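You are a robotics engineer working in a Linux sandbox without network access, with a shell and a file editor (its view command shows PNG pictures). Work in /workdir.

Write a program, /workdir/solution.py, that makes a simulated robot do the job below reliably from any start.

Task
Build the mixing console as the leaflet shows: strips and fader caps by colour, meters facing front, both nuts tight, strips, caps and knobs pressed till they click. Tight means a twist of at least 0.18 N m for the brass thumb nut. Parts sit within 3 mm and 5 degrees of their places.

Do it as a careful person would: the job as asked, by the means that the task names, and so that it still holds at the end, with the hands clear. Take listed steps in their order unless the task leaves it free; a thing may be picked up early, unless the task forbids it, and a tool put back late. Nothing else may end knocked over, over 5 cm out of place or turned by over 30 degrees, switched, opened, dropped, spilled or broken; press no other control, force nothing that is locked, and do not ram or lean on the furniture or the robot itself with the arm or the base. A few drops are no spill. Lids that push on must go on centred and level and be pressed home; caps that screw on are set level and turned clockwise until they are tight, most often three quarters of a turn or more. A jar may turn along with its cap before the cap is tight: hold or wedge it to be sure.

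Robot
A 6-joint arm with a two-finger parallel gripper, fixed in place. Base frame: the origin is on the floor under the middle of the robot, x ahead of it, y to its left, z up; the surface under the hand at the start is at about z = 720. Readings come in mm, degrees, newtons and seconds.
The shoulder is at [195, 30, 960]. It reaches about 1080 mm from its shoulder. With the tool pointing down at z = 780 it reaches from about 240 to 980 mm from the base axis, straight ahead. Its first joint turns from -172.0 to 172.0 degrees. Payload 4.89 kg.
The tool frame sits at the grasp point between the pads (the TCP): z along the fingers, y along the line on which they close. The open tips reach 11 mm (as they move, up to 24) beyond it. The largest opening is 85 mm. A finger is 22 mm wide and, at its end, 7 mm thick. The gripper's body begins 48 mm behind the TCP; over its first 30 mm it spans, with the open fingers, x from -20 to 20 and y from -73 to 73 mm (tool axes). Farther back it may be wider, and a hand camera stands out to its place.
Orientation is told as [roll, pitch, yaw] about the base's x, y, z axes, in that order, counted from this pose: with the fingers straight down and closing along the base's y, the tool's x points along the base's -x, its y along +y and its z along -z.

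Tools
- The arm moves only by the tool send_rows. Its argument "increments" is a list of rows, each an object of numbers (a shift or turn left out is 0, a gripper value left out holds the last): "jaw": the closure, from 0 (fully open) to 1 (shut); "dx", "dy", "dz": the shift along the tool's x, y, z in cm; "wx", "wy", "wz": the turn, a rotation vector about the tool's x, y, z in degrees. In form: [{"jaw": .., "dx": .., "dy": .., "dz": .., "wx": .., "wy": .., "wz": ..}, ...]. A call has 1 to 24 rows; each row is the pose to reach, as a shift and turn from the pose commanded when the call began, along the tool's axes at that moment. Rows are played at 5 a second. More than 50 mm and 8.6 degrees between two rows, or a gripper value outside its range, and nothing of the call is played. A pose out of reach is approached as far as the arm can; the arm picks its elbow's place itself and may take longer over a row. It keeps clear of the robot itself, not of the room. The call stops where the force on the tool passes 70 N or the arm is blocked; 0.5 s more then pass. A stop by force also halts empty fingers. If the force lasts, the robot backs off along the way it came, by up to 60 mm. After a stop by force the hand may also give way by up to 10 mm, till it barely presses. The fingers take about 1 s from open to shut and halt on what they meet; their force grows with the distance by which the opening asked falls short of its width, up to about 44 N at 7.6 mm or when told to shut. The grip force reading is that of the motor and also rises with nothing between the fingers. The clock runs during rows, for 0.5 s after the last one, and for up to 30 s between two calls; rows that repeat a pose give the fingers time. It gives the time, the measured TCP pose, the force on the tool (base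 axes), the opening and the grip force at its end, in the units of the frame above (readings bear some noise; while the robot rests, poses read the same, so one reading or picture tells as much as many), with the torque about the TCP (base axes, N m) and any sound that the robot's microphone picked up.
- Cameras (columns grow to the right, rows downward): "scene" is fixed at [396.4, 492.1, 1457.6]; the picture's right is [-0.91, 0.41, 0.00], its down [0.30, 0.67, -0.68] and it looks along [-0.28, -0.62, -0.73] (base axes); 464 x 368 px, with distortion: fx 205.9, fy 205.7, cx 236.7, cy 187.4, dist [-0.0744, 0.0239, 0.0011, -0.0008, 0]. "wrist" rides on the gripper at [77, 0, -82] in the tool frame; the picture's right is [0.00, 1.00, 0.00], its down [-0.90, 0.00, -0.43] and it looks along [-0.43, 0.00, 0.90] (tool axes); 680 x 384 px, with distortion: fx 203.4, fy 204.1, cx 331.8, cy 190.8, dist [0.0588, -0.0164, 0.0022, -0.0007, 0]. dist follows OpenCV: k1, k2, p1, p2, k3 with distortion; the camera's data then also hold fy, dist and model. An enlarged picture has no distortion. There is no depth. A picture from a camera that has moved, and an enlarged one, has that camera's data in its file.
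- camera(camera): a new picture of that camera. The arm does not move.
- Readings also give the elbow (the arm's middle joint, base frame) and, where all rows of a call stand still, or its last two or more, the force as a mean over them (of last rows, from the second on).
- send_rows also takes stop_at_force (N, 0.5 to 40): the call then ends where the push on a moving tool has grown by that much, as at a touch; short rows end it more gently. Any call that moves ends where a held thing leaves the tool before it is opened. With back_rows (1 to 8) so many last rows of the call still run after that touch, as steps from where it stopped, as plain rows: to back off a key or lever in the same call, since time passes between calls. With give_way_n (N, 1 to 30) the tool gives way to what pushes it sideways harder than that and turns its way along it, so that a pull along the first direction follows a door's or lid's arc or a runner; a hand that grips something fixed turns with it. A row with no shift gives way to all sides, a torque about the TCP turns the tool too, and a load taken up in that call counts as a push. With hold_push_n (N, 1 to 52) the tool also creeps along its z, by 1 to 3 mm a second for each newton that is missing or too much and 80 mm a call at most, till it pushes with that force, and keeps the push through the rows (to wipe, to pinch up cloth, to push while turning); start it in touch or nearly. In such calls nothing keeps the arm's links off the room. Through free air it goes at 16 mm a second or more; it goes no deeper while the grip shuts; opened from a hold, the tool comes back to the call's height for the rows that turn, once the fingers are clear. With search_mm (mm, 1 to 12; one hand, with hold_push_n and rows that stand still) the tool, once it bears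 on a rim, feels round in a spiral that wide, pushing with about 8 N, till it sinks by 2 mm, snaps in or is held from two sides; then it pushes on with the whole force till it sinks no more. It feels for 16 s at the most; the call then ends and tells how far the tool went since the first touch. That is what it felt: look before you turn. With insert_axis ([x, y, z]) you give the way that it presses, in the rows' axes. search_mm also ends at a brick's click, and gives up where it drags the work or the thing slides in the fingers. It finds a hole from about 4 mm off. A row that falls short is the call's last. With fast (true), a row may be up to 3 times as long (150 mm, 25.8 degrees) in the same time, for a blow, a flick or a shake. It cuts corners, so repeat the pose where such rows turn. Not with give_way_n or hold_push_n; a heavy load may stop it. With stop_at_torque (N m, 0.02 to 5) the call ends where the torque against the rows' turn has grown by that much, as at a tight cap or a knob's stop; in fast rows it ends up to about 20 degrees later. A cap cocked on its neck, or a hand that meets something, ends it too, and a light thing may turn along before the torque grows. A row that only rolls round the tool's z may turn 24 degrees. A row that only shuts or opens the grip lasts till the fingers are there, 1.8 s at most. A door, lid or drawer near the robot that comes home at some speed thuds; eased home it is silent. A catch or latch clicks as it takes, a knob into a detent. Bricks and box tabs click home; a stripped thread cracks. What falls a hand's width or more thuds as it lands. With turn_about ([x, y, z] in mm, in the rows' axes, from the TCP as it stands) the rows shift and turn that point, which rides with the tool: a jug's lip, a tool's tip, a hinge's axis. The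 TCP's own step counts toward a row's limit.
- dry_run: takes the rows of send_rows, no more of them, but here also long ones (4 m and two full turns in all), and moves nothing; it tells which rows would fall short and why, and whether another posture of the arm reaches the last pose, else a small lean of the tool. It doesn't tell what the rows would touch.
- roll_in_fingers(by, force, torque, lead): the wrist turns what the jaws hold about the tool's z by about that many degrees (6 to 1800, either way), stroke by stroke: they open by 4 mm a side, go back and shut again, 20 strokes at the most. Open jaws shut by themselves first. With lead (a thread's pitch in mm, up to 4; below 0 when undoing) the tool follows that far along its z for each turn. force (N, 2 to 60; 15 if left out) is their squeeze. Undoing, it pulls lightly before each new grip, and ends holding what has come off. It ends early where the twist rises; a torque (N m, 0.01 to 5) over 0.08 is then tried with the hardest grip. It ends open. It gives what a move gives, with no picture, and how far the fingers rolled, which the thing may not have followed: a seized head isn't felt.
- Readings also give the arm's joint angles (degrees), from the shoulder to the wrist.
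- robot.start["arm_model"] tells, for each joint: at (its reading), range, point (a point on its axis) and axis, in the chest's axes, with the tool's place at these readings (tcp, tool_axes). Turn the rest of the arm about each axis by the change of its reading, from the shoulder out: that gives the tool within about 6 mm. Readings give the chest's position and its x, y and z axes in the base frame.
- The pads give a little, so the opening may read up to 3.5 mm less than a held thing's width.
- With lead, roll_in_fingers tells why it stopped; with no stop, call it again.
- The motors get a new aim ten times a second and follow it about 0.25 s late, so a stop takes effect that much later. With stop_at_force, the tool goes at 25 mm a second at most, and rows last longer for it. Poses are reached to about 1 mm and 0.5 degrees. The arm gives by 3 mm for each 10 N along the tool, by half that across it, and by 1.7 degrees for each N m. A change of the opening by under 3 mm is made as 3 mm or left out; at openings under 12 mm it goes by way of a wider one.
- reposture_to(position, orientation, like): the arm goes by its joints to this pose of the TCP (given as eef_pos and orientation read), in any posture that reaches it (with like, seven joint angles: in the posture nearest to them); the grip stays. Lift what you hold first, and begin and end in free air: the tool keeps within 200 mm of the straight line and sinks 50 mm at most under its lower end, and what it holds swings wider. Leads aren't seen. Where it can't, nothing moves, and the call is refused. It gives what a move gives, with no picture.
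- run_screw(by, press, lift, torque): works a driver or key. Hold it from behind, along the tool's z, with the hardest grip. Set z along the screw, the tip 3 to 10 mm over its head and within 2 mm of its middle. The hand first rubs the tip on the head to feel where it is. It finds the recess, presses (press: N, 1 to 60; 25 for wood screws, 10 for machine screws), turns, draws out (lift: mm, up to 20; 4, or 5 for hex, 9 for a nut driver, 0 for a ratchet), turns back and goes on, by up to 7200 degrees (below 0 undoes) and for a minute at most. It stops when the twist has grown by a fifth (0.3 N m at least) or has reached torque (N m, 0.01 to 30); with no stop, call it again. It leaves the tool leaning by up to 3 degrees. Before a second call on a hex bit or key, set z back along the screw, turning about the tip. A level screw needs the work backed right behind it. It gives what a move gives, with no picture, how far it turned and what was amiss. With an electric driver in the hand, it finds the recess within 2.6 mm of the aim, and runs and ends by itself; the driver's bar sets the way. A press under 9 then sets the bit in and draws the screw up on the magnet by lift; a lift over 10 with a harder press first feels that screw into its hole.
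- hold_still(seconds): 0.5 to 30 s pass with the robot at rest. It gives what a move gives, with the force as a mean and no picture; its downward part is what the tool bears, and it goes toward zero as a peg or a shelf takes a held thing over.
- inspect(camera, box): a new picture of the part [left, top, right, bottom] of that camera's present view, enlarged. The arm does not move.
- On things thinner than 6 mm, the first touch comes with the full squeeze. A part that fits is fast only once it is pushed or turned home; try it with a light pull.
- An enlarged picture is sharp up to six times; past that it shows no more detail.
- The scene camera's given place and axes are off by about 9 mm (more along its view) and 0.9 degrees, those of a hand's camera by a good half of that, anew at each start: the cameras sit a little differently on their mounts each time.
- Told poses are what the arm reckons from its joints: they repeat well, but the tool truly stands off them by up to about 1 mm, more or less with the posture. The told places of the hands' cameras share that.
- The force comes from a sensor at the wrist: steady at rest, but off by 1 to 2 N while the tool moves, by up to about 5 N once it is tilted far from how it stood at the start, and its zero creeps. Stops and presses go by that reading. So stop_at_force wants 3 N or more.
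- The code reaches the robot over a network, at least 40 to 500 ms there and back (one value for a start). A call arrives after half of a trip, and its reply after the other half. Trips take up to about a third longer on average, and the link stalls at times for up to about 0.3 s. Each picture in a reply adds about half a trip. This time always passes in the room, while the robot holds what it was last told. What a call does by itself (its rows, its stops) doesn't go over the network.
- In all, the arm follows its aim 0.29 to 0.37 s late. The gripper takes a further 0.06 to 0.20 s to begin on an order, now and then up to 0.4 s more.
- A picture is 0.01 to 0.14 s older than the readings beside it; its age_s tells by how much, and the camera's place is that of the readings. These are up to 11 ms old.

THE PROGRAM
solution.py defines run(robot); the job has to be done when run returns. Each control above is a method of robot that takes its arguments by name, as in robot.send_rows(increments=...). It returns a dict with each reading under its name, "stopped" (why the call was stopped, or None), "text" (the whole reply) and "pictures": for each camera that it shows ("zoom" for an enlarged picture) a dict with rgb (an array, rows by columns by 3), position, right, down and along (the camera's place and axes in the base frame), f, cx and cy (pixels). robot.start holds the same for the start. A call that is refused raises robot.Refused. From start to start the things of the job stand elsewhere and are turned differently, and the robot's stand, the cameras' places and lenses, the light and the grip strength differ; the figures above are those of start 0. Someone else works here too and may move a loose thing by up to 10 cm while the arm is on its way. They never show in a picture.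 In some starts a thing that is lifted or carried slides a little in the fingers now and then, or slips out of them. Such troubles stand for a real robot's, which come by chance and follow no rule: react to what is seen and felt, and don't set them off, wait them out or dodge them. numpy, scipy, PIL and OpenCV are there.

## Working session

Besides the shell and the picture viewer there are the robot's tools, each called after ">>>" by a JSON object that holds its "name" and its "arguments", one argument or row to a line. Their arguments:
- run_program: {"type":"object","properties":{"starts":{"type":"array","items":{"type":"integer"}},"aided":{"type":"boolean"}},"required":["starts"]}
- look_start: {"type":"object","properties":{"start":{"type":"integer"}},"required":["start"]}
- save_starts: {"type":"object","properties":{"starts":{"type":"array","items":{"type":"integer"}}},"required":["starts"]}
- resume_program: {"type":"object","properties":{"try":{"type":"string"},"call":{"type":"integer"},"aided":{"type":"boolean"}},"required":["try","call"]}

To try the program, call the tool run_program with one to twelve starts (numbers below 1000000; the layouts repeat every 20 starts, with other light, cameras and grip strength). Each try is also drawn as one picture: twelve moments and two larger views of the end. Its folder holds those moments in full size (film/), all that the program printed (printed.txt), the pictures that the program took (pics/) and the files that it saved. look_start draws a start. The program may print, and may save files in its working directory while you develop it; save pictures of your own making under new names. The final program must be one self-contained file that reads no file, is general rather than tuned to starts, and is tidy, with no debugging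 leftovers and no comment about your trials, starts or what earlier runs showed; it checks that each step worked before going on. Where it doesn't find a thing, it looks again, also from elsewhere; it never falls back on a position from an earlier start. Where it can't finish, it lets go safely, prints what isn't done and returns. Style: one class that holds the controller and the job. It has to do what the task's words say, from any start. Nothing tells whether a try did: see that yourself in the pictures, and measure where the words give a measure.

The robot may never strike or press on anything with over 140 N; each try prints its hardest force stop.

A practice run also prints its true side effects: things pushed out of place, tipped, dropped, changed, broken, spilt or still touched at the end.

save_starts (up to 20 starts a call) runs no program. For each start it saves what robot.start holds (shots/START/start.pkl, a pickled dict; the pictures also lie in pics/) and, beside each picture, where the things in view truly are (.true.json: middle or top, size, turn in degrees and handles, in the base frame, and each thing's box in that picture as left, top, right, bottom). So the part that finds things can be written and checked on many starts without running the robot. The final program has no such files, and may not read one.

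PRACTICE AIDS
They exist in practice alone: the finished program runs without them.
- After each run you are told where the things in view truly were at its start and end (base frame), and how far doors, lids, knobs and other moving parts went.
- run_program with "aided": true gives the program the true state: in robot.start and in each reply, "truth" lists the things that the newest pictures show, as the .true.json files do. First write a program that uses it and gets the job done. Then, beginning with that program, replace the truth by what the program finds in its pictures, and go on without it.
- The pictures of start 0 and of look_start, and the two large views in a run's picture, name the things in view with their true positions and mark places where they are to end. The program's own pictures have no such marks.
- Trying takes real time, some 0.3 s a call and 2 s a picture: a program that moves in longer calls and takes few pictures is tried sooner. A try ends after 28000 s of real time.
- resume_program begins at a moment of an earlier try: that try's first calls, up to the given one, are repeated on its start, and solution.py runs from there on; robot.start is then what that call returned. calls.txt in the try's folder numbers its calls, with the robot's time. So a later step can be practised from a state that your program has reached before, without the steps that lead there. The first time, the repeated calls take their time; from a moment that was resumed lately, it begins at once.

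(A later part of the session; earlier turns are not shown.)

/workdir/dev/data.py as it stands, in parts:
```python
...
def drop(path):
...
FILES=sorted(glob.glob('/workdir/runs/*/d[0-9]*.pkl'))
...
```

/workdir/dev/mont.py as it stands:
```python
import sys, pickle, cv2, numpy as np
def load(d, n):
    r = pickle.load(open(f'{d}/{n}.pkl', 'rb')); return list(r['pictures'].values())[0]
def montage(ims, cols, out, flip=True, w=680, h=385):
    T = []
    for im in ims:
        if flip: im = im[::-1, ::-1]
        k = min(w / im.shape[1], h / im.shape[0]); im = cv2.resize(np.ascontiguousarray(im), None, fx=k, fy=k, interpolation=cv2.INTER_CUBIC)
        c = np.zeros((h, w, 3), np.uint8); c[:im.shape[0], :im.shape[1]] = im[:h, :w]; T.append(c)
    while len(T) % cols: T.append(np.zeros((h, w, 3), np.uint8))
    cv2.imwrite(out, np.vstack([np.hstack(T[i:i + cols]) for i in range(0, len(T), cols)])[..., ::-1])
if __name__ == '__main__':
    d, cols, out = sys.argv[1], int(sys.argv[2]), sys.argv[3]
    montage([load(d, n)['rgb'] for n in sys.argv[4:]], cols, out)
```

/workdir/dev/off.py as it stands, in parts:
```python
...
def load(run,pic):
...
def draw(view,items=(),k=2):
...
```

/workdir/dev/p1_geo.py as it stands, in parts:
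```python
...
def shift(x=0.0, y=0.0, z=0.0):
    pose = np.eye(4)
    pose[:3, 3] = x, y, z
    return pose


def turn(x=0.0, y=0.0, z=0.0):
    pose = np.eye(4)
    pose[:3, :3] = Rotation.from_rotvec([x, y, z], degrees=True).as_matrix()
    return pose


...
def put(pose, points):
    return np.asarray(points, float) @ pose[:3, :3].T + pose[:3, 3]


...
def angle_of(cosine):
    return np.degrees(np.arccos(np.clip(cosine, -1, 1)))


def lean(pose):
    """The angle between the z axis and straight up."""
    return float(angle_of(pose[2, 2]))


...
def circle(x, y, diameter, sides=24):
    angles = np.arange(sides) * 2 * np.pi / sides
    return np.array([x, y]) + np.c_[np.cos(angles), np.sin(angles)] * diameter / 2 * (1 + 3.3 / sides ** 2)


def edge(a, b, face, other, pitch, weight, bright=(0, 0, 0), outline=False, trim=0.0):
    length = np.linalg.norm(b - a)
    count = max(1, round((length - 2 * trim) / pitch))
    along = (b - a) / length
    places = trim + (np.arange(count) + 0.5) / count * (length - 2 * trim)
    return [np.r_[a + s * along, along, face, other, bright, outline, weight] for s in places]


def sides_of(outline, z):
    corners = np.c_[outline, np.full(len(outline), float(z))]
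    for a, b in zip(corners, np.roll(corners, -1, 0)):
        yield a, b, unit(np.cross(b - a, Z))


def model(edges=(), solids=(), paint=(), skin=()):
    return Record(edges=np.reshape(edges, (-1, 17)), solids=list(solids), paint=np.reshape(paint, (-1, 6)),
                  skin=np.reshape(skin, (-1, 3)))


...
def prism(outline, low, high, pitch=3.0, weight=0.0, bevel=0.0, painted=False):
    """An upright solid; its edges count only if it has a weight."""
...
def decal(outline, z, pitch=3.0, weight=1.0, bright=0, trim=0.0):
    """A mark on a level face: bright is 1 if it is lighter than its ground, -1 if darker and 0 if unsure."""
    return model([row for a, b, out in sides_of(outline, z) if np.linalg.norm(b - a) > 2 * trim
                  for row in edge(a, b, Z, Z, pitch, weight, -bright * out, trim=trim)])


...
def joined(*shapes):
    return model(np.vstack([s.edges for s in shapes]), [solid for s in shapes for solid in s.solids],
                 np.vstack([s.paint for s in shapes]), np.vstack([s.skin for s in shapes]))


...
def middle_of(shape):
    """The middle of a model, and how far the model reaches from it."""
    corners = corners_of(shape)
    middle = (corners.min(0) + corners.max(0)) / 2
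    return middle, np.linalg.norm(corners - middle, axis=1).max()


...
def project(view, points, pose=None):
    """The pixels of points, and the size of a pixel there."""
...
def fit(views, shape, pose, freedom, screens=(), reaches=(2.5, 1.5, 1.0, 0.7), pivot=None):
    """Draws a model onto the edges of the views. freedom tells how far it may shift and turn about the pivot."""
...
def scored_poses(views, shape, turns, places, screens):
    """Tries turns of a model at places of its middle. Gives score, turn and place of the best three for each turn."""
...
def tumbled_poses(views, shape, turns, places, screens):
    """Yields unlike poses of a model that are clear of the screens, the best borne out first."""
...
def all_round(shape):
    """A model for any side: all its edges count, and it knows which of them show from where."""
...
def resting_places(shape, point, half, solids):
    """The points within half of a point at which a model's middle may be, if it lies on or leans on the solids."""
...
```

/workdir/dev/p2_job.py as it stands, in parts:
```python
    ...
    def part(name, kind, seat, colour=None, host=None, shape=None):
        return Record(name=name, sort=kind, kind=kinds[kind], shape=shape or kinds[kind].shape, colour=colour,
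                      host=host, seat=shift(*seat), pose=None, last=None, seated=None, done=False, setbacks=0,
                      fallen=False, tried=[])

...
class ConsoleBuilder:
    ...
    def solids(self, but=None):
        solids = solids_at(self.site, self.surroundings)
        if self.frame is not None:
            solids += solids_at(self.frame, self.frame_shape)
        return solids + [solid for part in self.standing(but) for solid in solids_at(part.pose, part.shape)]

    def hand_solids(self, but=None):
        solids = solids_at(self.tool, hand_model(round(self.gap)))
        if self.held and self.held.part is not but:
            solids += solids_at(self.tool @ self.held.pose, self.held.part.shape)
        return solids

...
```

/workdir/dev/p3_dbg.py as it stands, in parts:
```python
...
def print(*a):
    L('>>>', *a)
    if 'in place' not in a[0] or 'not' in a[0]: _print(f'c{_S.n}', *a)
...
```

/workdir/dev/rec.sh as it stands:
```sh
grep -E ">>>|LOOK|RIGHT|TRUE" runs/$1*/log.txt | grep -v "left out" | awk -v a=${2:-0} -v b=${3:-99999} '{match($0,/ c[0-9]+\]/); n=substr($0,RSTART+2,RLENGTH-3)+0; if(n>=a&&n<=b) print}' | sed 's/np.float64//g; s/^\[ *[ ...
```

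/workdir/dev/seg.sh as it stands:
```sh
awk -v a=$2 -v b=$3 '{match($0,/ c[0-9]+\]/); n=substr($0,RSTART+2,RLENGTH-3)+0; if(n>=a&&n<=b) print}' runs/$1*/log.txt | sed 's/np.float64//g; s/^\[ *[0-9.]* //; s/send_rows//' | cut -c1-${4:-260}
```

```bash
cd /workdir; bash dev/rec.sh 021_start49 740 900 230 | tail -32; cat dev/off.py; cat dev/data.py; cat dev/f1.py; cat dev/fall.sh
```

```text
c740] >>> knob of the blue strip: in place
c747] TRUE gain knob [575.0, -410.0, 763.0] yaw 50.0 tilt 0 [756.0, 771.0]
c748] TRUE gain knob [606.0, -124.0, 828.0] yaw 0.0 tilt 0 [820.0, 835.0]
c750] TRUE gain knob [605.0, -125.0, 817.0] yaw 0.0 tilt 0 [810.0, 825.0]
c751] TRUE gain knob [605.0, -125.0, 812.0] yaw 0.0 tilt 0 [805.0, 820.0]
c752] TRUE gain knob [605.0, -124.0, 825.0] yaw 0.0 tilt 0 [817.0, 832.0]
c757] TRUE gain knob [607.0, -124.0, 804.0] yaw 0.0 tilt 1 [796.0, 812.0]
c762] >>> knob of the yellow strip: in place
c769] TRUE gain knob [575.0, -460.0, 764.0] yaw 100.0 tilt 0 [757.0, 772.0]
c770] TRUE gain knob [606.0, -182.0, 837.0] yaw 30.0 tilt 34 [826.0, 848.0]
c771] TRUE gain knob [593.0, -192.0, 799.0] yaw 115.0 tilt 119 [786.0, 813.0]
c773] >>> knob of the red strip: TEST DROP wild
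c787] LOOK knob of the red strip [ 610. -177.  794.] 70 [(0.78, (0.36), [588.32, -188.11, 803.28, -94.93, 70.42, -97.88], 118), (0.39, (0.02), [543.86, -237.06, 826.5, -121.4, 15.23, 5.82], 122)]
c797] LOOK knob of the red strip [ 593. -193.  800.] 15 [(0.79, (0.37), [588.45, -188.02, 803.7, 91.24, -74.15, 83.83], 118), (0.79, (0.37), [588.45, -188.02, 803.7, 91.24, -74.15, 83.83], 118)]
c797] RIGHT knob of the red strip lean 118 w16.0 open+6 cost 73/84 pickslant 49 placeslant 48 lean-> 27 drop 11.8 at [ 587. -344.  764.] tcp [ 6. 22.  0.]
c805] TRUE gain knob [593.0, -192.0, 827.0] yaw 116.0 tilt 119 [814.0, 841.0]
c806] TRUE gain knob [596.0, -319.0, 812.0] yaw -140.0 tilt 43 [800.0, 824.0]
c807] TRUE gain knob [591.0, -340.0, 783.0] yaw -124.0 tilt 28 [772.0, 794.0]
c808] TRUE gain knob [591.0, -339.0, 778.0] yaw -124.0 tilt 28 [767.0, 789.0]
c809] TRUE gain knob [591.0, -340.0, 769.0] yaw -124.0 tilt 28 [758.0, 780.0]
c810] TRUE gain knob [597.0, -334.0, 756.0] yaw -136.0 tilt 90 [746.0, 766.0]
c824] LOOK knob of the red strip [ 589. -341.  760.] 70 [(0.42, (0.0), [553.64, -281.57, 817.5, -107.98, 12.23, 5.17], 109), (0.34, (-0.03), [643.65, -302.64, 791.36, -66.65, 11.76, -9.85], 68)]
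c834] LOOK knob of the red strip [ 589. -371.  760.] 70 [(0.43, (0.03), [594.68, -335.04, 761.27, -158.74, -20.65, -117.82], 160), (0.37, (-0.04), [591.86, -331.61, 761.31, 92.02, 65.99, 5.37], 113)]
c844] LOOK knob of the red strip [ 589. -271.  794.] 70 [(0.43, (0.04), [521.45, -233.45, 789.11, 84.38, 20.6, -9.0], 87), (0.41, (0.02), [521.85, -233.55, 789.03, 85.0, 9.72, -3.17], 86)]
c854] LOOK knob of the red strip [ 689. -371.  760.] 70 [(0.45, (-0.0), [625.84, -310.86, 803.98, -109.8, 35.57, -161.99], 115), (0.37, (-0.02), [620.58, -305.76, 792.38, 104.47, -47.74, 18.64], 115)]
c864] LOOK knob of the red strip [ 489. -371.  760.] 70 [(0.37, (0.0), [529.75, -295.51, 803.6, 110.01, 20.2, -8.81], 112), (0.32, (-0.02), [514.95, -295.53, 803.86, 112.24, -7.32, 7.05], 112)]
c874] LOOK knob of the red strip [ 689. -271.  760.] 70 [(0.37, (-0.01), [636.02, -233.6, 837.91, 14.2, -79.81, 1.27], 81), (0.37, (-0.01), [636.02, -233.6, 837.91, 14.2, -79.81, 1.27], 81)]
c884] LOOK knob of the red strip [ 489. -271.  794.] 70 [(0.43, (0.05), [548.0, -233.49, 789.37, 83.68, -19.82, 8.42], 86), (0.42, (0.04), [494.98, -260.94, 785.8, 2.71, 70.43, 0.71], 70)]
c896] LOOK knob of the red strip [ 547. -241.  790.] 15 [(0.45, (0.03), [530.02, -221.09, 828.94, -88.22, 22.32, -172.37], 91), (0.3, (0.0), [552.7, -218.77, 824.78, 78.78, 22.45, -16.14], 82)]
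import sys, pickle, glob, types
src=open('/workdir/dev/p1_geo.py').read()+open('/workdir/dev/p2_job.py').read()
exec(compile(src,'sol','exec'),globals())
sys.path.insert(0,'/workdir/dev')
from mont import montage
np.set_printoptions(precision=2,suppress=True,linewidth=200)
_start=pickle.load(open('/workdir/shots/0/start.pkl','rb'))
def S6(T): return None if T is None else np.r_[T[:3,3], six_of(turn(z=-heading(T))@T)[3:5], heading(T)].round(2).tolist()
def load(run,pic):
    d=pickle.load(open(glob.glob(f'/workdir/runs/{run}*/v{pic:03d}.pkl')[0],'rb'))
    b=ConsoleBuilder(types.SimpleNamespace(start=_start))
    b.tool=b.aim=d['tool']; b.gap=d['gap']; b.frame=d['frame']; b.floor=d['floor']; b.white=d['white']; b.mount_error=inv(d['told'])@d['pose']
    if b.frame is not None: b.site=b.frame; b.surroundings=surroundings_model()
    if d['parts']:
        b.steps=steps_of(['red','yellow','green','blue','white']); b.parts=[p for s in b.steps for p in s]
        for p in b.parts: p.pose,p.seated=d['parts'][p.name]
    b.P={p.name:p for p in b.parts}
    if d['held']:
        p=b.P[d['held'][0]]; g=min(p.kind.grips,key=lambda g:sum(apart(inv(g.pose),d['held'][1])))
        b.held=Record(part=p,pose=d['held'][1],grip=g,spin=0,slid=False)
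    rgb=d['rgb'].astype(np.float32)
    v=Record(rgb=rgb,tone=np.sqrt(rgb+8),told=d['told'],pose=d['pose'],blurred={},screens=(),f=d['f'],dist=None,centre=d['centre'],size=np.array(rgb.shape[1::-1]))
    return b,v
def draw(view,items=(),k=2):
    im=cv2.resize((255*(view.rgb/255)**.7).astype(np.uint8),None,fx=k,fy=k,interpolation=cv2.INTER_CUBIC)
    for shape,pose,screens in items:
        e=showing(view,shape,pose,screens)
        if len(e):
            f=match(view,e,pose,.8); px=project(view,put(pose,e[:,:3]))[0]
            for p,m,s,g in zip(px,f.miss,f.sure,f.grain):
                cv2.circle(im,tuple(int(round(((a+.5)*k-.5)*16)) for a in p),26,(0,255,255) if s>.3 and abs(m)<max(.4,.7*g) else (255,0,255) if s>.3 else (255,128,0),-1,cv2.LINE_AA,4)
    return im
def sheet(ims,cols=2,out='/tmp/a.png',k=1.1):
    montage([cv2.resize(i,None,fx=k/2,fy=k/2,interpolation=cv2.INTER_AREA) for i in ims],cols,out,w=int(680*k),h=int(385*k))
def everything(b,v):
    it=[(p.shape,p.pose,b.screens(p)) for p in b.standing()]
    if b.frame is not None: it.append((b.frame_shape,b.frame,b.hand_solids()+[s for p in b.standing() for s in solids_at(p.pose,p.shape)]))
    if b.held: it.append((b.held.part.shape,b.tool@b.held.pose,b.screens(b.held.part)))
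    return it
if __name__=='__main__':
    raw=sys.argv[1]=='raw'; a=sys.argv[1+raw:]; ims=[]
    for n in a[1:]:
        b,v=load(a[0],int(n)); ims.append(draw(v,() if raw else everything(b,v)))
    sheet(ims,2 if len(ims)<7 else 3,k=1.1 if len(ims)<7 else .8)
exec(open('/workdir/dev/off.py').read().split("if __name__")[0])
import time
def drop(path):
    d=pickle.load(open(path,'rb'))
    b=ConsoleBuilder(types.SimpleNamespace(start=_start))
    b.frame=b.site=d['frame']; b.floor=d['floor']; b.white=d['white']; b.surroundings=surroundings_model()
    b.steps=steps_of(['red','yellow','green','blue','white']); b.parts=[p for s in b.steps for p in s]
    for p in b.parts: p.pose,p.seated=d['parts'][p.name]
    b.P={p.name:p for p in b.parts}; b.tool=shift(0,0,2000)
    views=[]
    for v in d['views']:
        rgb=v['rgb'].astype(np.float32)
        views.append(Record(rgb=rgb,tone=np.sqrt(rgb+8),told=v['told'],pose=v['pose'],blurred={},f=v['f'],dist=None,centre=v['centre'],size=np.array(rgb.shape[1::-1]),screens=v['screens']))
    part=b.P[d['name']]
    key={'strip':f'{part.colour} ','bridge':'meter','nut':'brass','cap':f'{part.colour} fader','knob':'gain'}[part.sort]
    T=[o for o in d['truth'] if o['name'].startswith(key) and (part.sort!='strip' or 'strip' in o['name'])]
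    T.sort(key=lambda o:np.linalg.norm(np.array(o['centre'][:2])-d['point'][:2]))
    return b,part,views,d['point'],T
FILES=sorted(glob.glob('/workdir/runs/*/d[0-9]*.pkl'))
if __name__=='__main__':
    for i,f in enumerate(FILES):
        b,part,views,point,T=drop(f)
        print(i,f[14:],part.name,[(np.round(np.array(o['centre'])-point).tolist(),o['tilt']) for o in T[:1]])
import sys; sys.path.insert(0,'/workdir/dev')
from data import *
if __name__=='__main__':
  for i in map(int,sys.argv[1:]):
    b,part,views,point,T=drop(FILES[i]); t=time.time(); out=lying(views,part,point,85,b.solids(part),b.white)
    middle,_=middle_of(part.shape)
    err=lambda p:min([(np.linalg.norm(put(p,middle)-o['centre']),lean(p)-o['tilt']) for o in T] or [(-1,0)])
    good=lambda o:err(o.pose)[0]<3 and abs(err(o.pose)[1])<8
    print(i,part.name[:12],T and T[0]['tilt'],'OK ' if out and good(out[0]) else 'BAD',' | '.join('q%.2f w%.2f e%.0f/%.0f'%(o.quality,o.worth,*err(o.pose)) for o in out[:2]),round(time.time()-t),flush=True)
    pickle.dump(out,open(f'/tmp/f{i}.pkl','wb'))
export OMP_NUM_THREADS=1 OPENBLAS_NUM_THREADS=1; cd /workdir
python3 dev/f1.py $(echo "$@" | tr ' ' '\n' | sed -n '1~2p') > /tmp/o1 2>&1 & python3 dev/f1.py $(echo "$@" | tr ' ' '\n' | sed -n '2~2p') > /tmp/o2 2>&1; wait; sort -n /tmp/o1 /tmp/o2
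```

```bash
cd /workdir; bash dev/seg.sh 021_start49 811 834 | grep -E "pic" | head -12; cat > /tmp/k.py <<'E'
import sys; sys.path.insert(0,'/workdir/dev')
exec(open('/workdir/dev/off.py').read().split("if __name__")[0])
pics=list(map(int,sys.argv[2:])); ims=[]
for n in pics:
    b,v=load(sys.argv[1],n); px=project(v,np.array([597,-334,756.]))[0]; im=draw(v,(),2)
    x,y=np.int32(px*2); im=cv2.copyMakeBorder(im,200,200,200,200,0)[y+100:y+300,x+100:x+300]
    ims.append(cv2.resize(im,(280,280)))
while len(ims)%5: ims.append(ims[0]*0)
cv2.imwrite('/tmp/a.png',np.vstack([np.hstack(ims[i:i+5]) for i in range(0,len(ims),5)])[...,::-1])
E
```

```text
c814]    inspect pic 243 [138, 9, 529, 230]
c816]    inspect pic 244 [190, 33, 474, 193]
c818]    inspect pic 245 [188, 32, 474, 194]
c820]    inspect pic 246 [176, 38, 486, 213]
c822]    inspect pic 247 [187, 31, 474, 193]
c824]    inspect pic 248 [188, 31, 475, 193]
c826]    inspect pic 249 [188, 32, 475, 193]
c828]    inspect pic 250 [189, 32, 475, 193]
c830]    inspect pic 251 [178, 40, 485, 214]
c832]    inspect pic 252 [190, 32, 476, 193]
c834]    inspect pic 253 [189, 33, 475, 194]
```

```bash
cd /workdir; python3 /tmp/k.py 021_start49 244 245 246 247 248 249 250 251 252 253
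```

```text
(no output)
```

View /tmp/a.png

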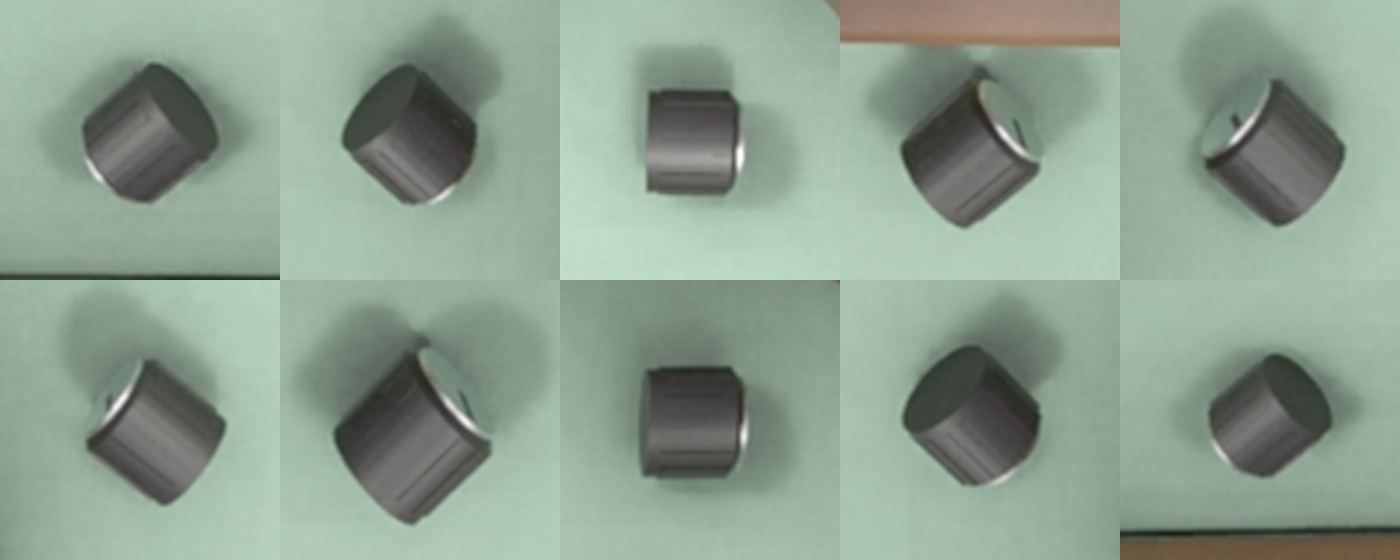

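```bash
cd /workdir; cat > /tmp/k2.py <<'E'
import sys,time; sys.path.insert(0,'/workdir/dev')
exec(open('/workdir/dev/off.py').read().split("if __name__")[0])
def views_of(run,pics):
    V=[]
    for n in pics:
        b,v=load(run,n); v.screens=b.hand_solids(); V.append(v)
    return b,V
if __name__=='__main__':
  b,V=views_of('021_start49',range(244,249)); part=b.P['knob of the red strip']; solids=b.solids(part)
  shape=all_round(part.shape); middle,radius=middle_of(shape)
  res=[]
  for yaw in range(0,360,15):
    g=shift(597,-334,756)@turn(z=yaw)@turn(y=90)@shift(*-middle)
    p,q=fit(V,shape,g,(6,6,6,12,12,12),solids,pivot=shift(*put(g,middle)),reaches=np.geomspace(3,.8,5))
    res.append((q,yaw,p))
  res.sort(key=lambda r:-r[0]); print([(round(q,2),y,put(p,middle).round(1),round(lean(p))) for q,y,p in res[:4]])
  p=res[0][2]; ims=[]
  for v in V:
    px=project(v,put(p,middle))[0]; im=draw(v,[(shape,p,solids)],4); x,y=np.int32(px*4); ims.append(cv2.resize(cv2.copyMakeBorder(im,200,200,200,200,0)[y+40:y+360,x+40:x+360],(280,280)))
  cv2.imwrite('/tmp/a.png',np.hstack(ims)[...,::-1])
  places=resting_places(shape,np.array([589,-341,760.]),70,solids)
  print(len(places), np.linalg.norm(places-put(p,middle),axis=1).min())
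  for i,pose in enumerate(islice(tumbled_poses(V,shape,part.kind.turns,places,solids),400)):
    d=np.linalg.norm(put(pose,middle)-put(p,middle))
    if d<8: print(i,round(d,1),round(angle_of(pose[:3,2]@p[:3,2])),end='; ')
E
python3 /tmp/k2.py
```

```text
[(0.68, 60, array([ 596.1, -335.4,  756.7]), 90), (0.67, 30, array([ 596. , -335.3,  756.8]), 90), (0.67, 45, array([ 596. , -335.3,  756.7]), 89), (0.5, 75, array([ 596.2, -335.2,  756.8]), 95)]
25198 1.2258615660405132
0 2.1 82; 1 1.2 99; 2 1.4 87; 3 1.4 90; 9 2.1 77; 10 1.2 89; 12 3.2 69; 13 1.2 110; 14 5.4 99; 15 1.4 88; 16 2.5 95; 17 2.6 110; 18 3.0 119; 19 1.4 98; 20 6.7 91; 21 1.2 105; 22 3.4 85; 23 1.4 85; 24 5.4 87; 25 1.4 83; 26 1.4 95; 27 5.6 77; 28 7.5 82; 29 3.2 61; 30 4.5 119; 31 3.2 65; 32 1.4 90; 33 2.1 57; 34 1.4 100; 35 2.7 102; 36 1.4 83; 37 5.4 99; 38 2.5 165; 39 2.0 104; 40 1.4 71; 41 3.0 80; 42 5.0 102; 43 4.7 92; 44 1.4 103; 45 3.2 105; 46 5.4 89; 47 4.0 88; 48 5.8 110; 50 2.7 76; 51 1.4 174; 52 3.0 73; 53 3.2 114; 54 5.4 85; 55 6.5 110; 56 1.4 1; 59 7.7 79; 63 1.4 117; 64 1.2 62; 65 5.4 104; 67 2.7 91; 68 2.5 78; 70 3.0 75; 71 6.1 69; 72 2.6 61; 73 1.4 73; 74 4.0 76; 76 5.7 82; 77 3.0 60; 78 1.4 119; 80 5.4 105; 81 1.2 45; 82 2.7 71; 83 4.0 119; 84 5.6 88; 85 1.4 70; 87 5.6 97; 88 5.9 92; 89 5.9 111; 91 5.0 88; 96 2.6 134; 97 3.0 83; 98 3.0 98; 100 6.7 75; 101 1.4 119; 102 5.0 76; 103 7.1 70; 104 4.7 95; 107 1.2 134; 110 3.8 30; 111 4.5 80; 112 5.4 98; 113 5.4 104; 114 1.4 126; 115 5.6 73; 117 1.4 160; 118 3.4 116; 119 5.4 85; 120 4.0 75; 124 2.1 128; 127 7.7 76; 133 6.7 95; 135 6.7 83; 136 2.6 137; 139 7.1 111; 140 1.4 21; 141 6.7 105; 142 1.4 22; 143 6.0 59; 145 3.0 20; 148 5.6 134; 149 5.4 83; 150 5.4 1; 151 5.4 103; 152 5.8 134; 154 7.4 119; 156 5.9 107; 157 2.6 40; 158 5.4 100; 159 5.0 83;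 160 5.4 75; 161 4.5 50; 162 1.4 147; 163 5.4 62; 164 1.4 44; 165 5.4 111; 166 3.0 63; 168 3.7 114; 169 7.5 100; 171 1.2 45; 172 5.0 70; 173 4.0 66; 175 5.4 171; 176 2.5 147; 178 7.5 160; 180 6.3 117; 182 6.3 158; 183 5.8 45; 184 1.4 147; 185 2.6 39; 189 1.4 133; 191 1.4 146; 193 4.5 60; 195 6.1 145; 196 7.7 90; 197 6.1 128; 199 4.7 103; 201 6.7 98; 203 5.9 32; 204 5.4 119; 205 7.5 92; 206 5.7 78; 207 7.5 119; 210 5.2 110; 213 5.9 40; 214 3.7 49; 215 5.4 119; 217 7.5 103; 218 6.5 70; 219 5.6 66; 220 3.8 50; 224 5.6 62; 225 5.4 80; 226 5.4 45; 229 5.4 22; 231 7.1 128; 232 7.3 111; 233 5.4 126; 235 5.2 134; 237 5.8 60; 238 5.5 71; 240 7.3 61; 242 5.8 61; 243 4.0 158; 244 5.4 33; 248 7.5 159; 250 5.6 134; 253 7.0 134; 254 7.1 111; 255 5.4 32; 257 5.4 59; 260 5.6 71; 261 7.3 124; 262 5.4 147; 263 3.2 52; 267 5.4 124; 268 6.3 150; 271 5.2 145; 272 5.2 40; 275 7.3 135; 276 6.7 31; 277 7.1 147; 279 5.2 165; 
```

View /tmp/a.png

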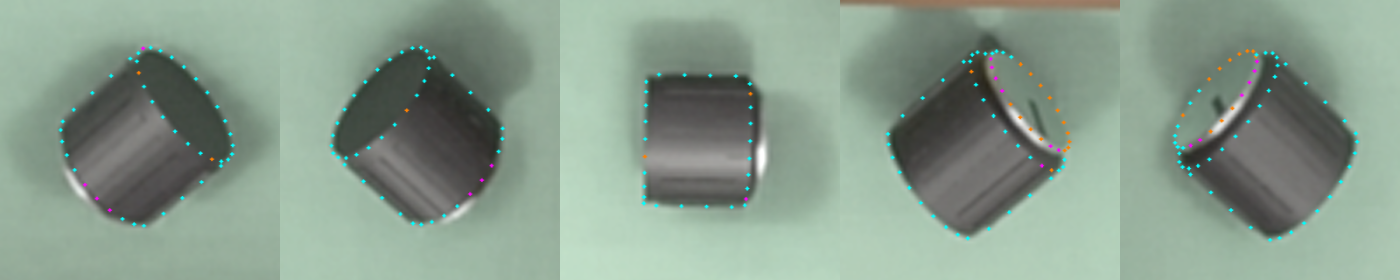

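```bash
cd /workdir; python3 dev/data.py | awk '{$2=""; print}' | cut -c1-90 | column -c 200; for r in 47 48 49 52; do grep -h "LOOK" runs/021_start$r/log.txt | wc -l; done
```

```text
18
18
121
54bash: column: command not found
```

```bash
cd /workdir; python3 dev/data.py | awk '{print $1,$3,$4,$NF}' | tr -d ')]' | tr '\n' ';'; echo; for r in 47 48 49 52; do bash dev/rec.sh 021_start$r 0 9999 400 | grep -E "LOOK.* 15 " | sed -E 's/LOOK (.*) \[ *[0-9. -]+\] 15 \[\(([0-9.]+), \(([-0-9.]+)\), \[[^]]*\], ([0-9]+)\).*/\1 q\2 w\3 l\4/' | tr '\n' ';'; echo; done
```

```text
0 red strip 41;1 green strip 83;2 meter bridge 95;3 right nut 0;4 left nut 5;5 yellow fader 0;6 blue fader 90;7 yellow strip 39;8 blue strip 56;9 meter bridge 95;10 right nut 44;11 left nut 0;12 red strip 21;13 white strip 39;14 green strip 0;15 meter bridge 95;16 right nut 180;17 left nut 0;18 yellow fader 90;19 blue fader 52;20 yellow strip 0;21 blue strip 39;22 red strip 83;23 white strip 83;24 green strip 0;25 meter bridge 95;26 left nut 25;27 right nut 0;28 yellow strip 39;29 red strip 83;30 white strip 32;31 green strip 90;32 meter bridge 8;33 green strip 83;34 meter bridge 167;35 left nut 30;36 right nut 0;37 left nut 0;38 right nut 0;39 yellow fader 0;40 blue fader 0;41 red fader 90;42 white fader 0;43 green fader 180;44 knob of 0;45 knob of 0;46 knob of 0;47 knob of 0;48 right nut 0;49 left nut 0;50 yellow fader 180;51 blue fader 90;52 red fader 52;53 white fader 90;54 green fader 180;55 knob of 44;56 knob of 90;57 left nut 120;58 right nut 0;59 yellow fader 180;60 blue fader 0;61 red fader 0;62 white fader 0;63 green fader 0;64 knob of 0;65 knob of 90;66 knob of 41;67 knob of 41;68 right nut 180;69 left nut 0;70 yellow fader 90;71 blue fader 0;72 red fader 0;73 white fader 90;74 green fader 0;75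 knob of 0;76 knob of 90;77 knob of 96;78 knob of 0;
c98] blue strip q0.91 w1.66 l0;c133] blue strip q0.86 w1.56 l0;c165] blue strip q0.9 w1.67 l0;c249] green strip q0.71 w0.63 l90;c284] green strip q0.92 w1.39 l0;c374] left nut q0.75 w0.51 l132;c420] left nut q0.86 w0.64 l1;c515] red fader cap q0.76 w0.73 l93;c563] red fader cap q0.79 w1.44 l1;
c122] white strip q0.87 w1.65 l0;c173] green strip q0.91 w1.73 l0;c229] meter bridge q0.63 w0.61 l28;c264] meter bridge q0.72 w0.81 l0;c318] left nut q0.89 w0.67 l0;c380] right nut q0.82 w0.59 l0;c451] blue fader cap q0.73 w1.04 l57;c495] blue fader cap q0.73 w1.19 l2;c656] knob of the green strip q0.85 w1.0 l1;
c75] yellow strip q0.91 w1.72 l0;c162] white strip q0.65 w0.7 l83;c199] white strip q0.81 w1.38 l0;c317] right nut q0.91 w0.7 l0;c411] right nut q0.94 w0.74 l0;c474] blue fader cap q0.83 w1.68 l40;c520] blue fader cap q0.8 w1.5 l1;c582] red fader cap q0.86 w0.67 l91;c629] red fader cap q0.86 w1.5 l0;c720] knob of the blue strip q0.93 w1.19 l0;c797] knob of the red strip q0.79 w0.37 l118;c896] knob of the red strip q0.45 w0.03 l91;c968] knob of the red strip q0.39 w0.01 l81;
c74] yellow strip q0.72 w0.88 l83;c111] yellow strip q0.84 w1.54 l0;c180] red strip q0.85 w1.58 l0;c248] green strip q0.58 w0.27 l119;c284] green strip q0.73 w0.82 l83;c311] green strip q0.72 w0.85 l83;c348] green strip q0.81 w1.43 l0;c429] right nut q0.65 w0.36 l91;c475] right nut q0.74 w0.46 l0;c548] yellow fader cap q0.71 w0.75 l105;c592] yellow fader cap q0.81 w0.86 l179;c638] yellow fader cap q0.64 w0.78 l89;c684] yellow fader cap q0.66 w1.01 l1;c737] blue fader cap q0.69 w0.71 l158;c781] blue fader cap q0.73 w0.7 l90;c828] blue fader cap q0.71 w0.99 l2;c910] red fader cap q0.41 w-0.02 l96;c967] red fader cap q0.41 w-0.0 l102;c1079] red fader cap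 q0.81 w0.68 l178;c1127] red fader cap q0.82 w0.99 l89;
```

```bash
cd /workdir; cat > /tmp/mkd.py <<'E'
import sys; sys.argv=sys.argv[:1]
exec(open('/tmp/k2.py').read().split("if __name__=='__main__':\n  b,V")[0])
for tag,pics,point in (('d901',range(244,249),(589,-341,760.)),('d902',range(249,254),(589,-371,760.))):
    b,V=views_of('021_start49',pics)
    d=dict(frame=b.frame,floor=b.floor,white=b.white,parts={p.name:(p.pose,p.seated) for p in b.parts},name='knob of the red strip',point=np.array(point),
      truth=[dict(name='gain knob',centre=[596.1,-335.4,756.7],tilt=90)],views=[dict(rgb=v.rgb.astype(np.uint8),told=v.told,pose=v.pose,f=v.f,centre=v.centre,screens=v.screens) for v in V])
    pickle.dump(d,open(f'/workdir/runs/021_start49/{tag}.pkl','wb'))
E
python3 /tmp/mkd.py; bash dev/fall.sh 55 56 65 66 67 76 77 79 80 44
```

```text
44 knob of the  0 OK  q0.80 w0.75 e1/1 3
55 knob of the  44 OK  q0.81 w0.71 e1/-2 3
56 knob of the  90 OK  q0.74 w0.31 e1/-1 | q0.71 w0.27 e51/-1 9
65 knob of the  90 OK  q0.89 w0.92 e2/0 | q0.54 w0.06 e99/25 5
66 knob of the  41 OK  q0.69 w0.49 e2/-2 | q0.68 w0.48 e2/-2 20
67 knob of the  41 OK  q0.77 w0.60 e2/-2 4
76 knob of the  90 BAD q0.47 w0.08 e5/-21 | q0.49 w0.06 e63/26 21
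77 knob of the  96 OK  q0.65 w0.22 e0/-2 | q0.50 w0.01 e57/-31 21
79 knob of the  90 BAD q0.49 w0.02 e97/18 | q0.39 w-0.02 e109/-26 23
80 knob of the  90 BAD q0.41 w0.00 e2/69 | q0.32 w-0.06 e71/18 12
```

```bash
cd /workdir; cat > /tmp/k3.py <<'E'
import sys; sys.path.insert(0,'/workdir/dev')
from data import *
rows=[]
for i in map(int,sys.argv[1:]):
    b,part,V,point,T=drop(FILES[i]); ims=[]
    for v in V[:5]:
        px,g=project(v,np.array(T[0]['centre'],float)); k=12*g/1.0; im=cv2.getRectSubPix((255*(v.rgb/255)**.6).astype(np.uint8),(int(28/g),int(28/g)),tuple(map(float,px)))
        ims.append(cv2.resize(im,(280,280),interpolation=cv2.INTER_CUBIC))
    while len(ims)<5: ims.append(ims[0]*0)
    rows.append(np.hstack(ims))
cv2.imwrite('/tmp/a.png',np.vstack(rows)[...,::-1])
E
python3 /tmp/k3.py 56 76 77 65
```

```text
(no output)
```

View /tmp/a.png

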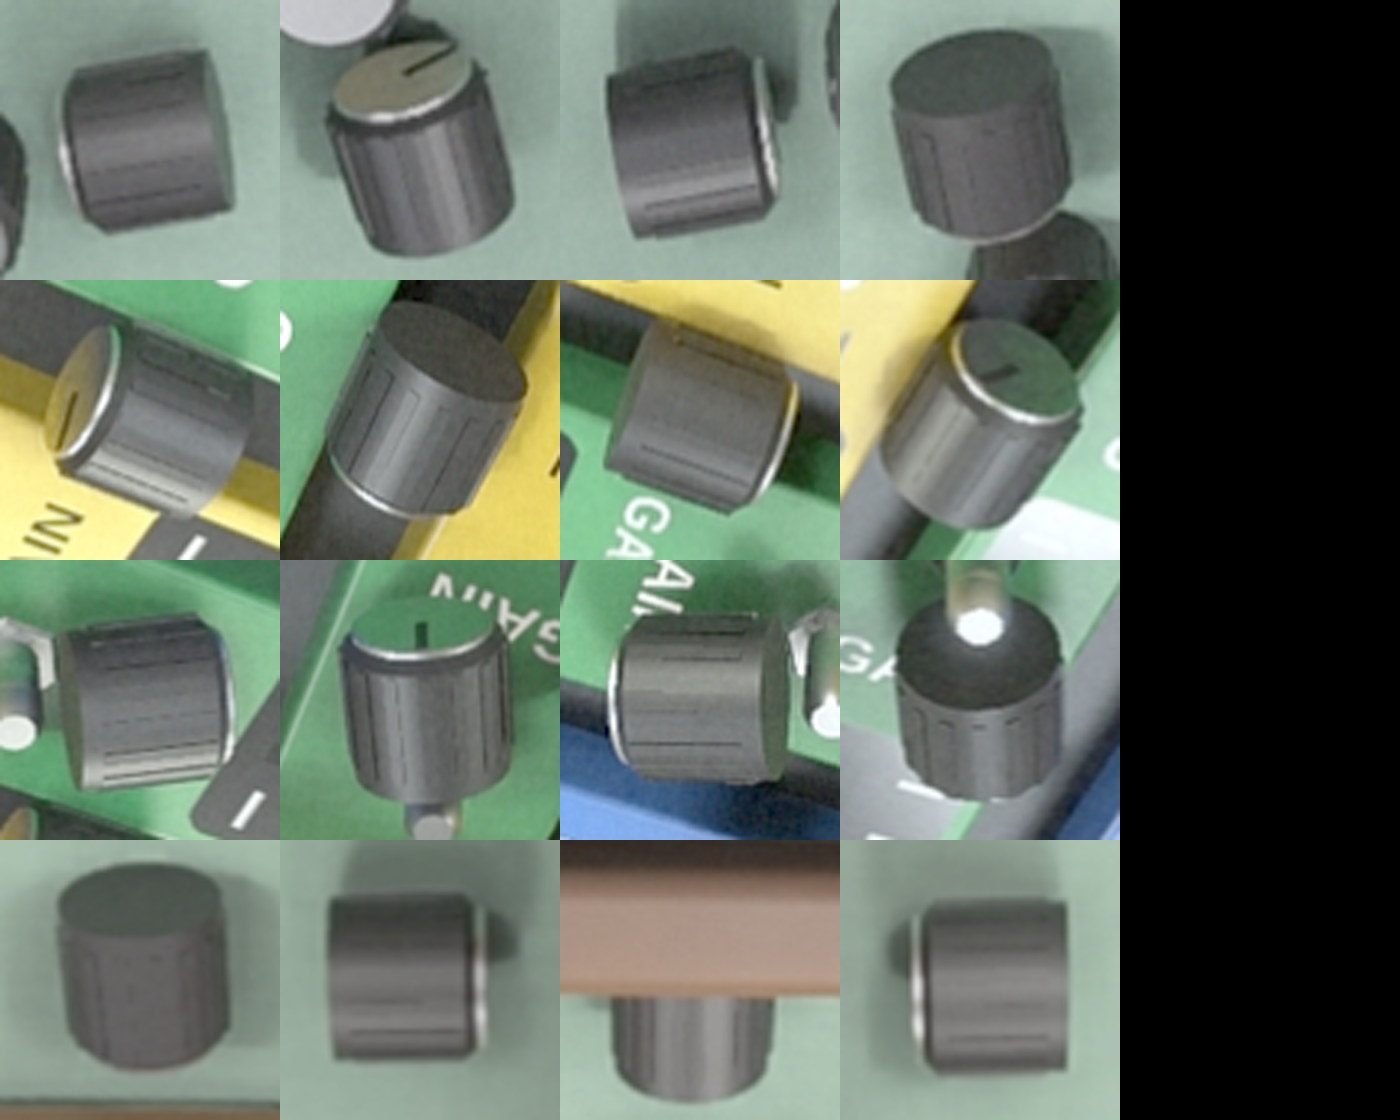

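```bash
cd /workdir; cat > dev/k4.py <<'E'
import sys; sys.path.insert(0,'/workdir/dev')
import data; from data import *
import os
def truth(i,b,part,V,T):
    f=f'/tmp/true{i}.pkl'
    if not os.path.exists(f):
        shape=all_round(part.shape); middle=middle_of(shape)[0]; res=[]; solids=b.solids(part)
        for yaw in range(0,360,20):
            g=shift(*T[0]['centre'])@turn(z=yaw)@turn(y=T[0]['tilt'])@shift(*-middle)
            res.append(fit(V,shape,g,(1.5,1.5,1.5,6,6,6),solids,pivot=shift(*put(g,middle)),reaches=np.geomspace(2,.8,4)))
        pickle.dump(max(res,key=lambda r:r[1])[0],open(f,'wb'))
    return pickle.load(open(f,'rb'))
def ring(d,z,weight):
    return model([row for a,b,out in sides_of(circle(0,0,d),z) for row in edge(a,b,out,out,3,weight,Z)])
def variant(name):
    body=prism(circle(0,0,16.3),0,13,2 if 'p' in name else 3,0.4,painted=True)
    parts=[body,prism(circle(0,0,14),13,14.8),decal(circle(0,0,13.6),14.9,3,0.5 if 'u' in name else 1.0,bright=1)]
    if 'r' in name: parts.append(ring(14.2,14,0.5))
    s=all_round(joined(*parts))
    if 'f' in name:
        for row,sight in zip(s.aspects,s.sights):
            w=(row>0)*s.edges[:,16]*np.sqrt(np.maximum(1-(s.edges[:,3:6]@sight)**2,0))**(2 if 'ff' in name else 1); row[:]=w/np.sqrt(w.sum())
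    return s
names=sys.argv[1].split(','); shapes={n:variant(n) for n in names}
for i in map(int,sys.argv[2:]):
    b,part,V,point,T=drop(FILES[i]); p=truth(i,b,part,V,T); solids=b.solids(part); line=f'{i} l{lean(p):.0f}'
    for n,s in shapes.items():
        middle=middle_of(s)[0]; c=put(p,middle)
        places=resting_places(s,c+[.7,.4,0],12,solids); places=places[np.linalg.norm(places-c,axis=1)<13]
        found=sorted(scored_poses(V,s,part.kind.turns,places,solids),key=lambda r:-r[0]); seen=[]; rank=None
        for sc,R,pl in found:
            if all(R[:,2]@o<.9 for o in seen):
                seen.append(R[:,2])
                if angle_of(R[:,2]@p[:3,2])<27 and np.linalg.norm(pl-c)<4: rank=len(seen); break
        pp,q=fit(V,s,p,(6,6,6,12,12,12),solids,pivot=shift(*c),reaches=np.geomspace(3,.8,5))
        line+=f' | {n} r{rank} s{sc/found[0][0]:.2f} q{q:.2f}'
    print(line,flush=True)
E
python3 dev/k4.py -,u,r,ur,urp,f,urf,urpf,urpff 44 55 56 65 66 67 76 77 79 80
```

```text
44 l1 | - r1 s1.00 q0.80 | u r1 s1.00 q0.80 | r r1 s1.00 q0.74 | ur r1 s1.00 q0.72 | urp r1 s1.00 q0.72 | f r1 s1.00 q0.80 | urf r1 s1.00 q0.72 | urpf r1 s1.00 q0.72 | urpff r1 s1.00 q0.72
55 l42 | - r1 s1.00 q0.80 | u r1 s1.00 q0.76 | r r1 s1.00 q0.74 | ur r1 s1.00 q0.68 | urp r1 s1.00 q0.69 | f r1 s1.00 q0.80 | urf r1 s1.00 q0.68 | urpf r1 s1.00 q0.69 | urpff r1 s1.00 q0.69
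56 l89 | - r12 s0.70 q0.71 | u r12 s0.77 q0.75 | r r11 s0.75 q0.76 | ur r11 s0.83 q0.78 | urp r10 s0.88 q0.80 | f r13 s0.70 q0.71 | urf r12 s0.82 q0.78 | urpf r8 s0.89 q0.80 | urpff r9 s0.88 q0.80
65 l90 | - r16 s0.66 q0.85 | u r15 s0.75 q0.85 | r rNone s0.21 q0.88 | ur r18 s0.76 q0.88 | urp r16 s0.81 q0.90 | f r15 s0.67 q0.85 | urf r18 s0.76 q0.88 | urpf r11 s0.83 q0.90 | urpff r11 s0.84 q0.90
66 l39 | - r1 s1.00 q0.67 | u r1 s1.00 q0.69 | r r1 s1.00 q0.62 | ur r1 s1.00 q0.62 | urp r1 s1.00 q0.63 | f r1 s1.00 q0.67 | urf r1 s1.00 q0.62 | urpf r1 s1.00 q0.63 | urpff r1 s1.00 q0.63
67 l39 | - r1 s1.00 q0.77 | u r1 s1.00 q0.76 | r r1 s1.00 q0.71 | ur r1 s1.00 q0.66 | urp r1 s1.00 q0.66 | f r1 s1.00 q0.77 | urf r1 s1.00 q0.66 | urpf r1 s1.00 q0.66 | urpff r1 s1.00 q0.66
76 l88 | - r11 s0.65 q0.65 | u r12 s0.68 q0.64 | r r13 s0.64 q0.60 | ur r13 s0.68 q0.63 | urp r11 s0.77 q0.66 | f r11 s0.64 q0.65 | urf r11 s0.65 q0.63 | urpf r11 s0.77 q0.66 | urpff r10 s0.76 q0.66
77 l94 | - r9 s0.73 q0.65 | u r11 s0.77 q0.64 | r r8 s0.80 q0.62 | ur r8 s0.85 q0.63 | urp r5 s0.87 q0.64 | f r9 s0.75 q0.65 | urf r8 s0.86 q0.63 | urpf r6 s0.90 q0.64 | urpff r5 s0.91 q0.64
79 l90 | - r14 s0.67 q0.67 | u r12 s0.76 q0.72 | r r14 s0.74 q0.71 | ur r13 s0.82 q0.76 | urp r6 s0.87 q0.77 | f r14 s0.64 q0.67 | urf r12 s0.77 q0.76 | urpf r10 s0.86 q0.77 | urpff r10 s0.84 q0.77
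80 l88 | - r15 s0.71 q0.63 | u r10 s0.79 q0.63 | r r9 s0.79 q0.62 | ur r8 s0.88 q0.66 | urp r6 s0.92 q0.67 | f r14 s0.69 q0.63 | urf r12 s0.85 q0.66 | urpf r7 s0.90 q0.67 | urpff r9 s0.88 q0.67
```

```bash
cd /workdir; cat dev/ed.py; time bash dev/fall.sh $(seq 0 80) > /tmp/base.txt; grep -c OK /tmp/base.txt; grep BAD /tmp/base.txt; awk '{s+=$NF} END {print s}' /tmp/base.txt
```

```text
def sub(path, *pairs):
    s=open(path).read()
    for a,b in zip(pairs[::2],pairs[1::2]):
        assert s.count(a)==1,(s.count(a),a)
        s=s.replace(a,b)
    open(path,'w').write(s)
def method(name,new,path='/workdir/dev/p2_job.py'):
    """replace the method/function `name` by new text"""
    import re
    s=open(path).read()
    m=re.search(r'^( *)def '+name+r'\(.*?(?=\n\n+ {0,4}(?:def |# -----|class |@)|\Z)',s,re.S|re.M)
    ind=len(m.group(1)); start=m.start()
    e=re.search(r'\n\n+ {0,%d}(?:def |# -----|class |@)'%ind,s[start:])
    end=start+e.start() if e else len(s)
    open(path,'w').write(s[:start]+new.strip('\n')+s[end:]+('' if e else '\n'))
P1,P2,P3='/workdir/dev/p1_geo.py','/workdir/dev/p2_job.py','/workdir/dev/p3_dbg.py'
Still running in the background as job /tmp/bash_jobs.1000/49d4773cfd00 (pid 6114).
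```

```bash
cd /workdir; tail -n +17 /tmp/bash_jobs.1000/49d4773cfd00/stdout; cat /tmp/base.txt | awk '{printf "%s:%s/%s/%s/%s ", $1, $2, $(NF>10?NF-7:NF-3), $(NF>10?NF-6:NF-2), $NF}'
```

```text
72
41 red fader ca 90 BAD q0.43 w0.06 e300/85 | q0.38 w-0.02 e314/12 31
50 yellow fader 180 BAD q0.18 w-0.13 e237/-104 | q0.21 w-0.22 e252/-86 29
54 green fader  180 BAD q0.47 w0.10 e78/-129 | q0.46 w0.09 e78/-129 26
57 left nut 120 BAD q0.34 w-0.00 e173/-67 | q0.32 w-0.02 e198/-58 21
59 yellow fader 180 BAD q0.58 w-1.83 e227/-79 | q0.48 w-1.85 e247/-12 25
72 red fader ca 0 BAD q0.43 w0.02 e218/59 | q0.31 w-0.10 e195/70 29
76 knob of the  90 BAD q0.47 w0.08 e5/-21 | q0.49 w0.06 e63/26 23
79 knob of the  90 BAD q0.49 w0.02 e97/18 | q0.39 w-0.02 e109/-26 23
80 knob of the  90 BAD q0.41 w0.00 e2/69 | q0.32 w-0.06 e71/18 12
1785
0:red/q0.83/w1.18/28 1:green/q0.71/w0.46/88 2:meter/q0.82/w1.02/32 3:right/q0.89/w0.53/4 4:left/q0.94/w0.64/5 5:yellow/q0.90/w1.24/7 6:blue/q0.77/w0.59/9 7:yellow/q0.70/w0.84/25 8:blue/q0.75/w0.67/35 9:meter/q0.72/w0.74/36 10:right/q0.84/w0.54/3 11:left/q0.92/w0.58/3 12:red/q0.86/w1.34/26 13:white/q0.83/w1.19/28 14:green/q0.86/w1.39/20 15:meter/q0.81/w1.00/31 16:right/q0.67/w0.35/26 17:left/q0.94/w0.63/3 18:yellow/q0.64/w0.57/20 19:blue/q0.81/w1.04/22 20:yellow/q0.78/w1.06/32 21:blue/q0.79/w1.09/36 22:red/q0.67/w0.52/27 23:white/q0.60/w0.45/67 24:green/q0.78/w1.06/21 25:meter/q0.71/w0.67/29 26:left/q0.76/w0.43/23 27:right/q0.86/w0.53/3 28:yellow/q0.50/w0.27/77 29:red/q0.62/w0.34/68 30:white/q0.51/w0.32/71 31:green/q0.59/w0.33/69 32:meter/q0.54/w0.34/96 33:green/q0.65/w0.33/71 34:meter/q0.66/w0.48/98 35:left/q0.90/w0.58/3 36:right/q0.87/w0.55/3 37:left/q0.93/w0.50/24 38:right/q0.94/w0.57/4 39:yellow/q0.80/w1.11/10 40:blue/q0.82/w1.26/7 41:red/q0.43/w0.06/31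 42:white/q0.79/w1.27/5 43:green/q0.76/w0.64/24 44:knob/q0.80/w0.75/3 45:knob/q0.79/w0.73/4 46:knob/q0.73/w0.46/19 47:knob/q0.80/w0.69/4 48:right/q0.93/w0.61/4 49:left/q0.89/w0.57/4 50:yellow/q0.18/w-0.13/29 51:blue/q0.66/w0.70/9 52:red/q0.82/w1.07/7 53:white/q0.69/w0.76/9 54:green/q0.47/w0.10/26 55:knob/q0.81/w0.71/3 56:knob/q0.74/w0.31/8 57:left/q0.34/w-0.00/21 58:right/q0.94/w0.62/2 59:yellow/q0.58/w-1.83/25 60:blue/q0.86/w1.44/6 61:red/q0.75/w1.14/5 62:white/q0.79/w1.06/8 63:green/q0.81/w1.13/6 64:knob/q0.87/w0.88/5 65:knob/q0.89/w0.92/5 66:knob/q0.69/w0.49/18 67:knob/q0.77/w0.60/3 68:right/q0.69/w0.35/21 69:left/q0.81/w0.47/20 70:yellow/q0.66/w0.77/8 71:blue/q0.82/w1.26/5 72:red/q0.43/w0.02/29 73:white/q0.65/w0.70/7 74:green/q0.88/w1.32/8 75:knob/q0.86/w0.69/6 76:knob/q0.47/w0.08/23 77:knob/q0.65/w0.22/24 78:knob/q0.72/w0.50/16 79:knob/q0.49/w0.02/23 80:knob/q0.41/w0.00/12 
```

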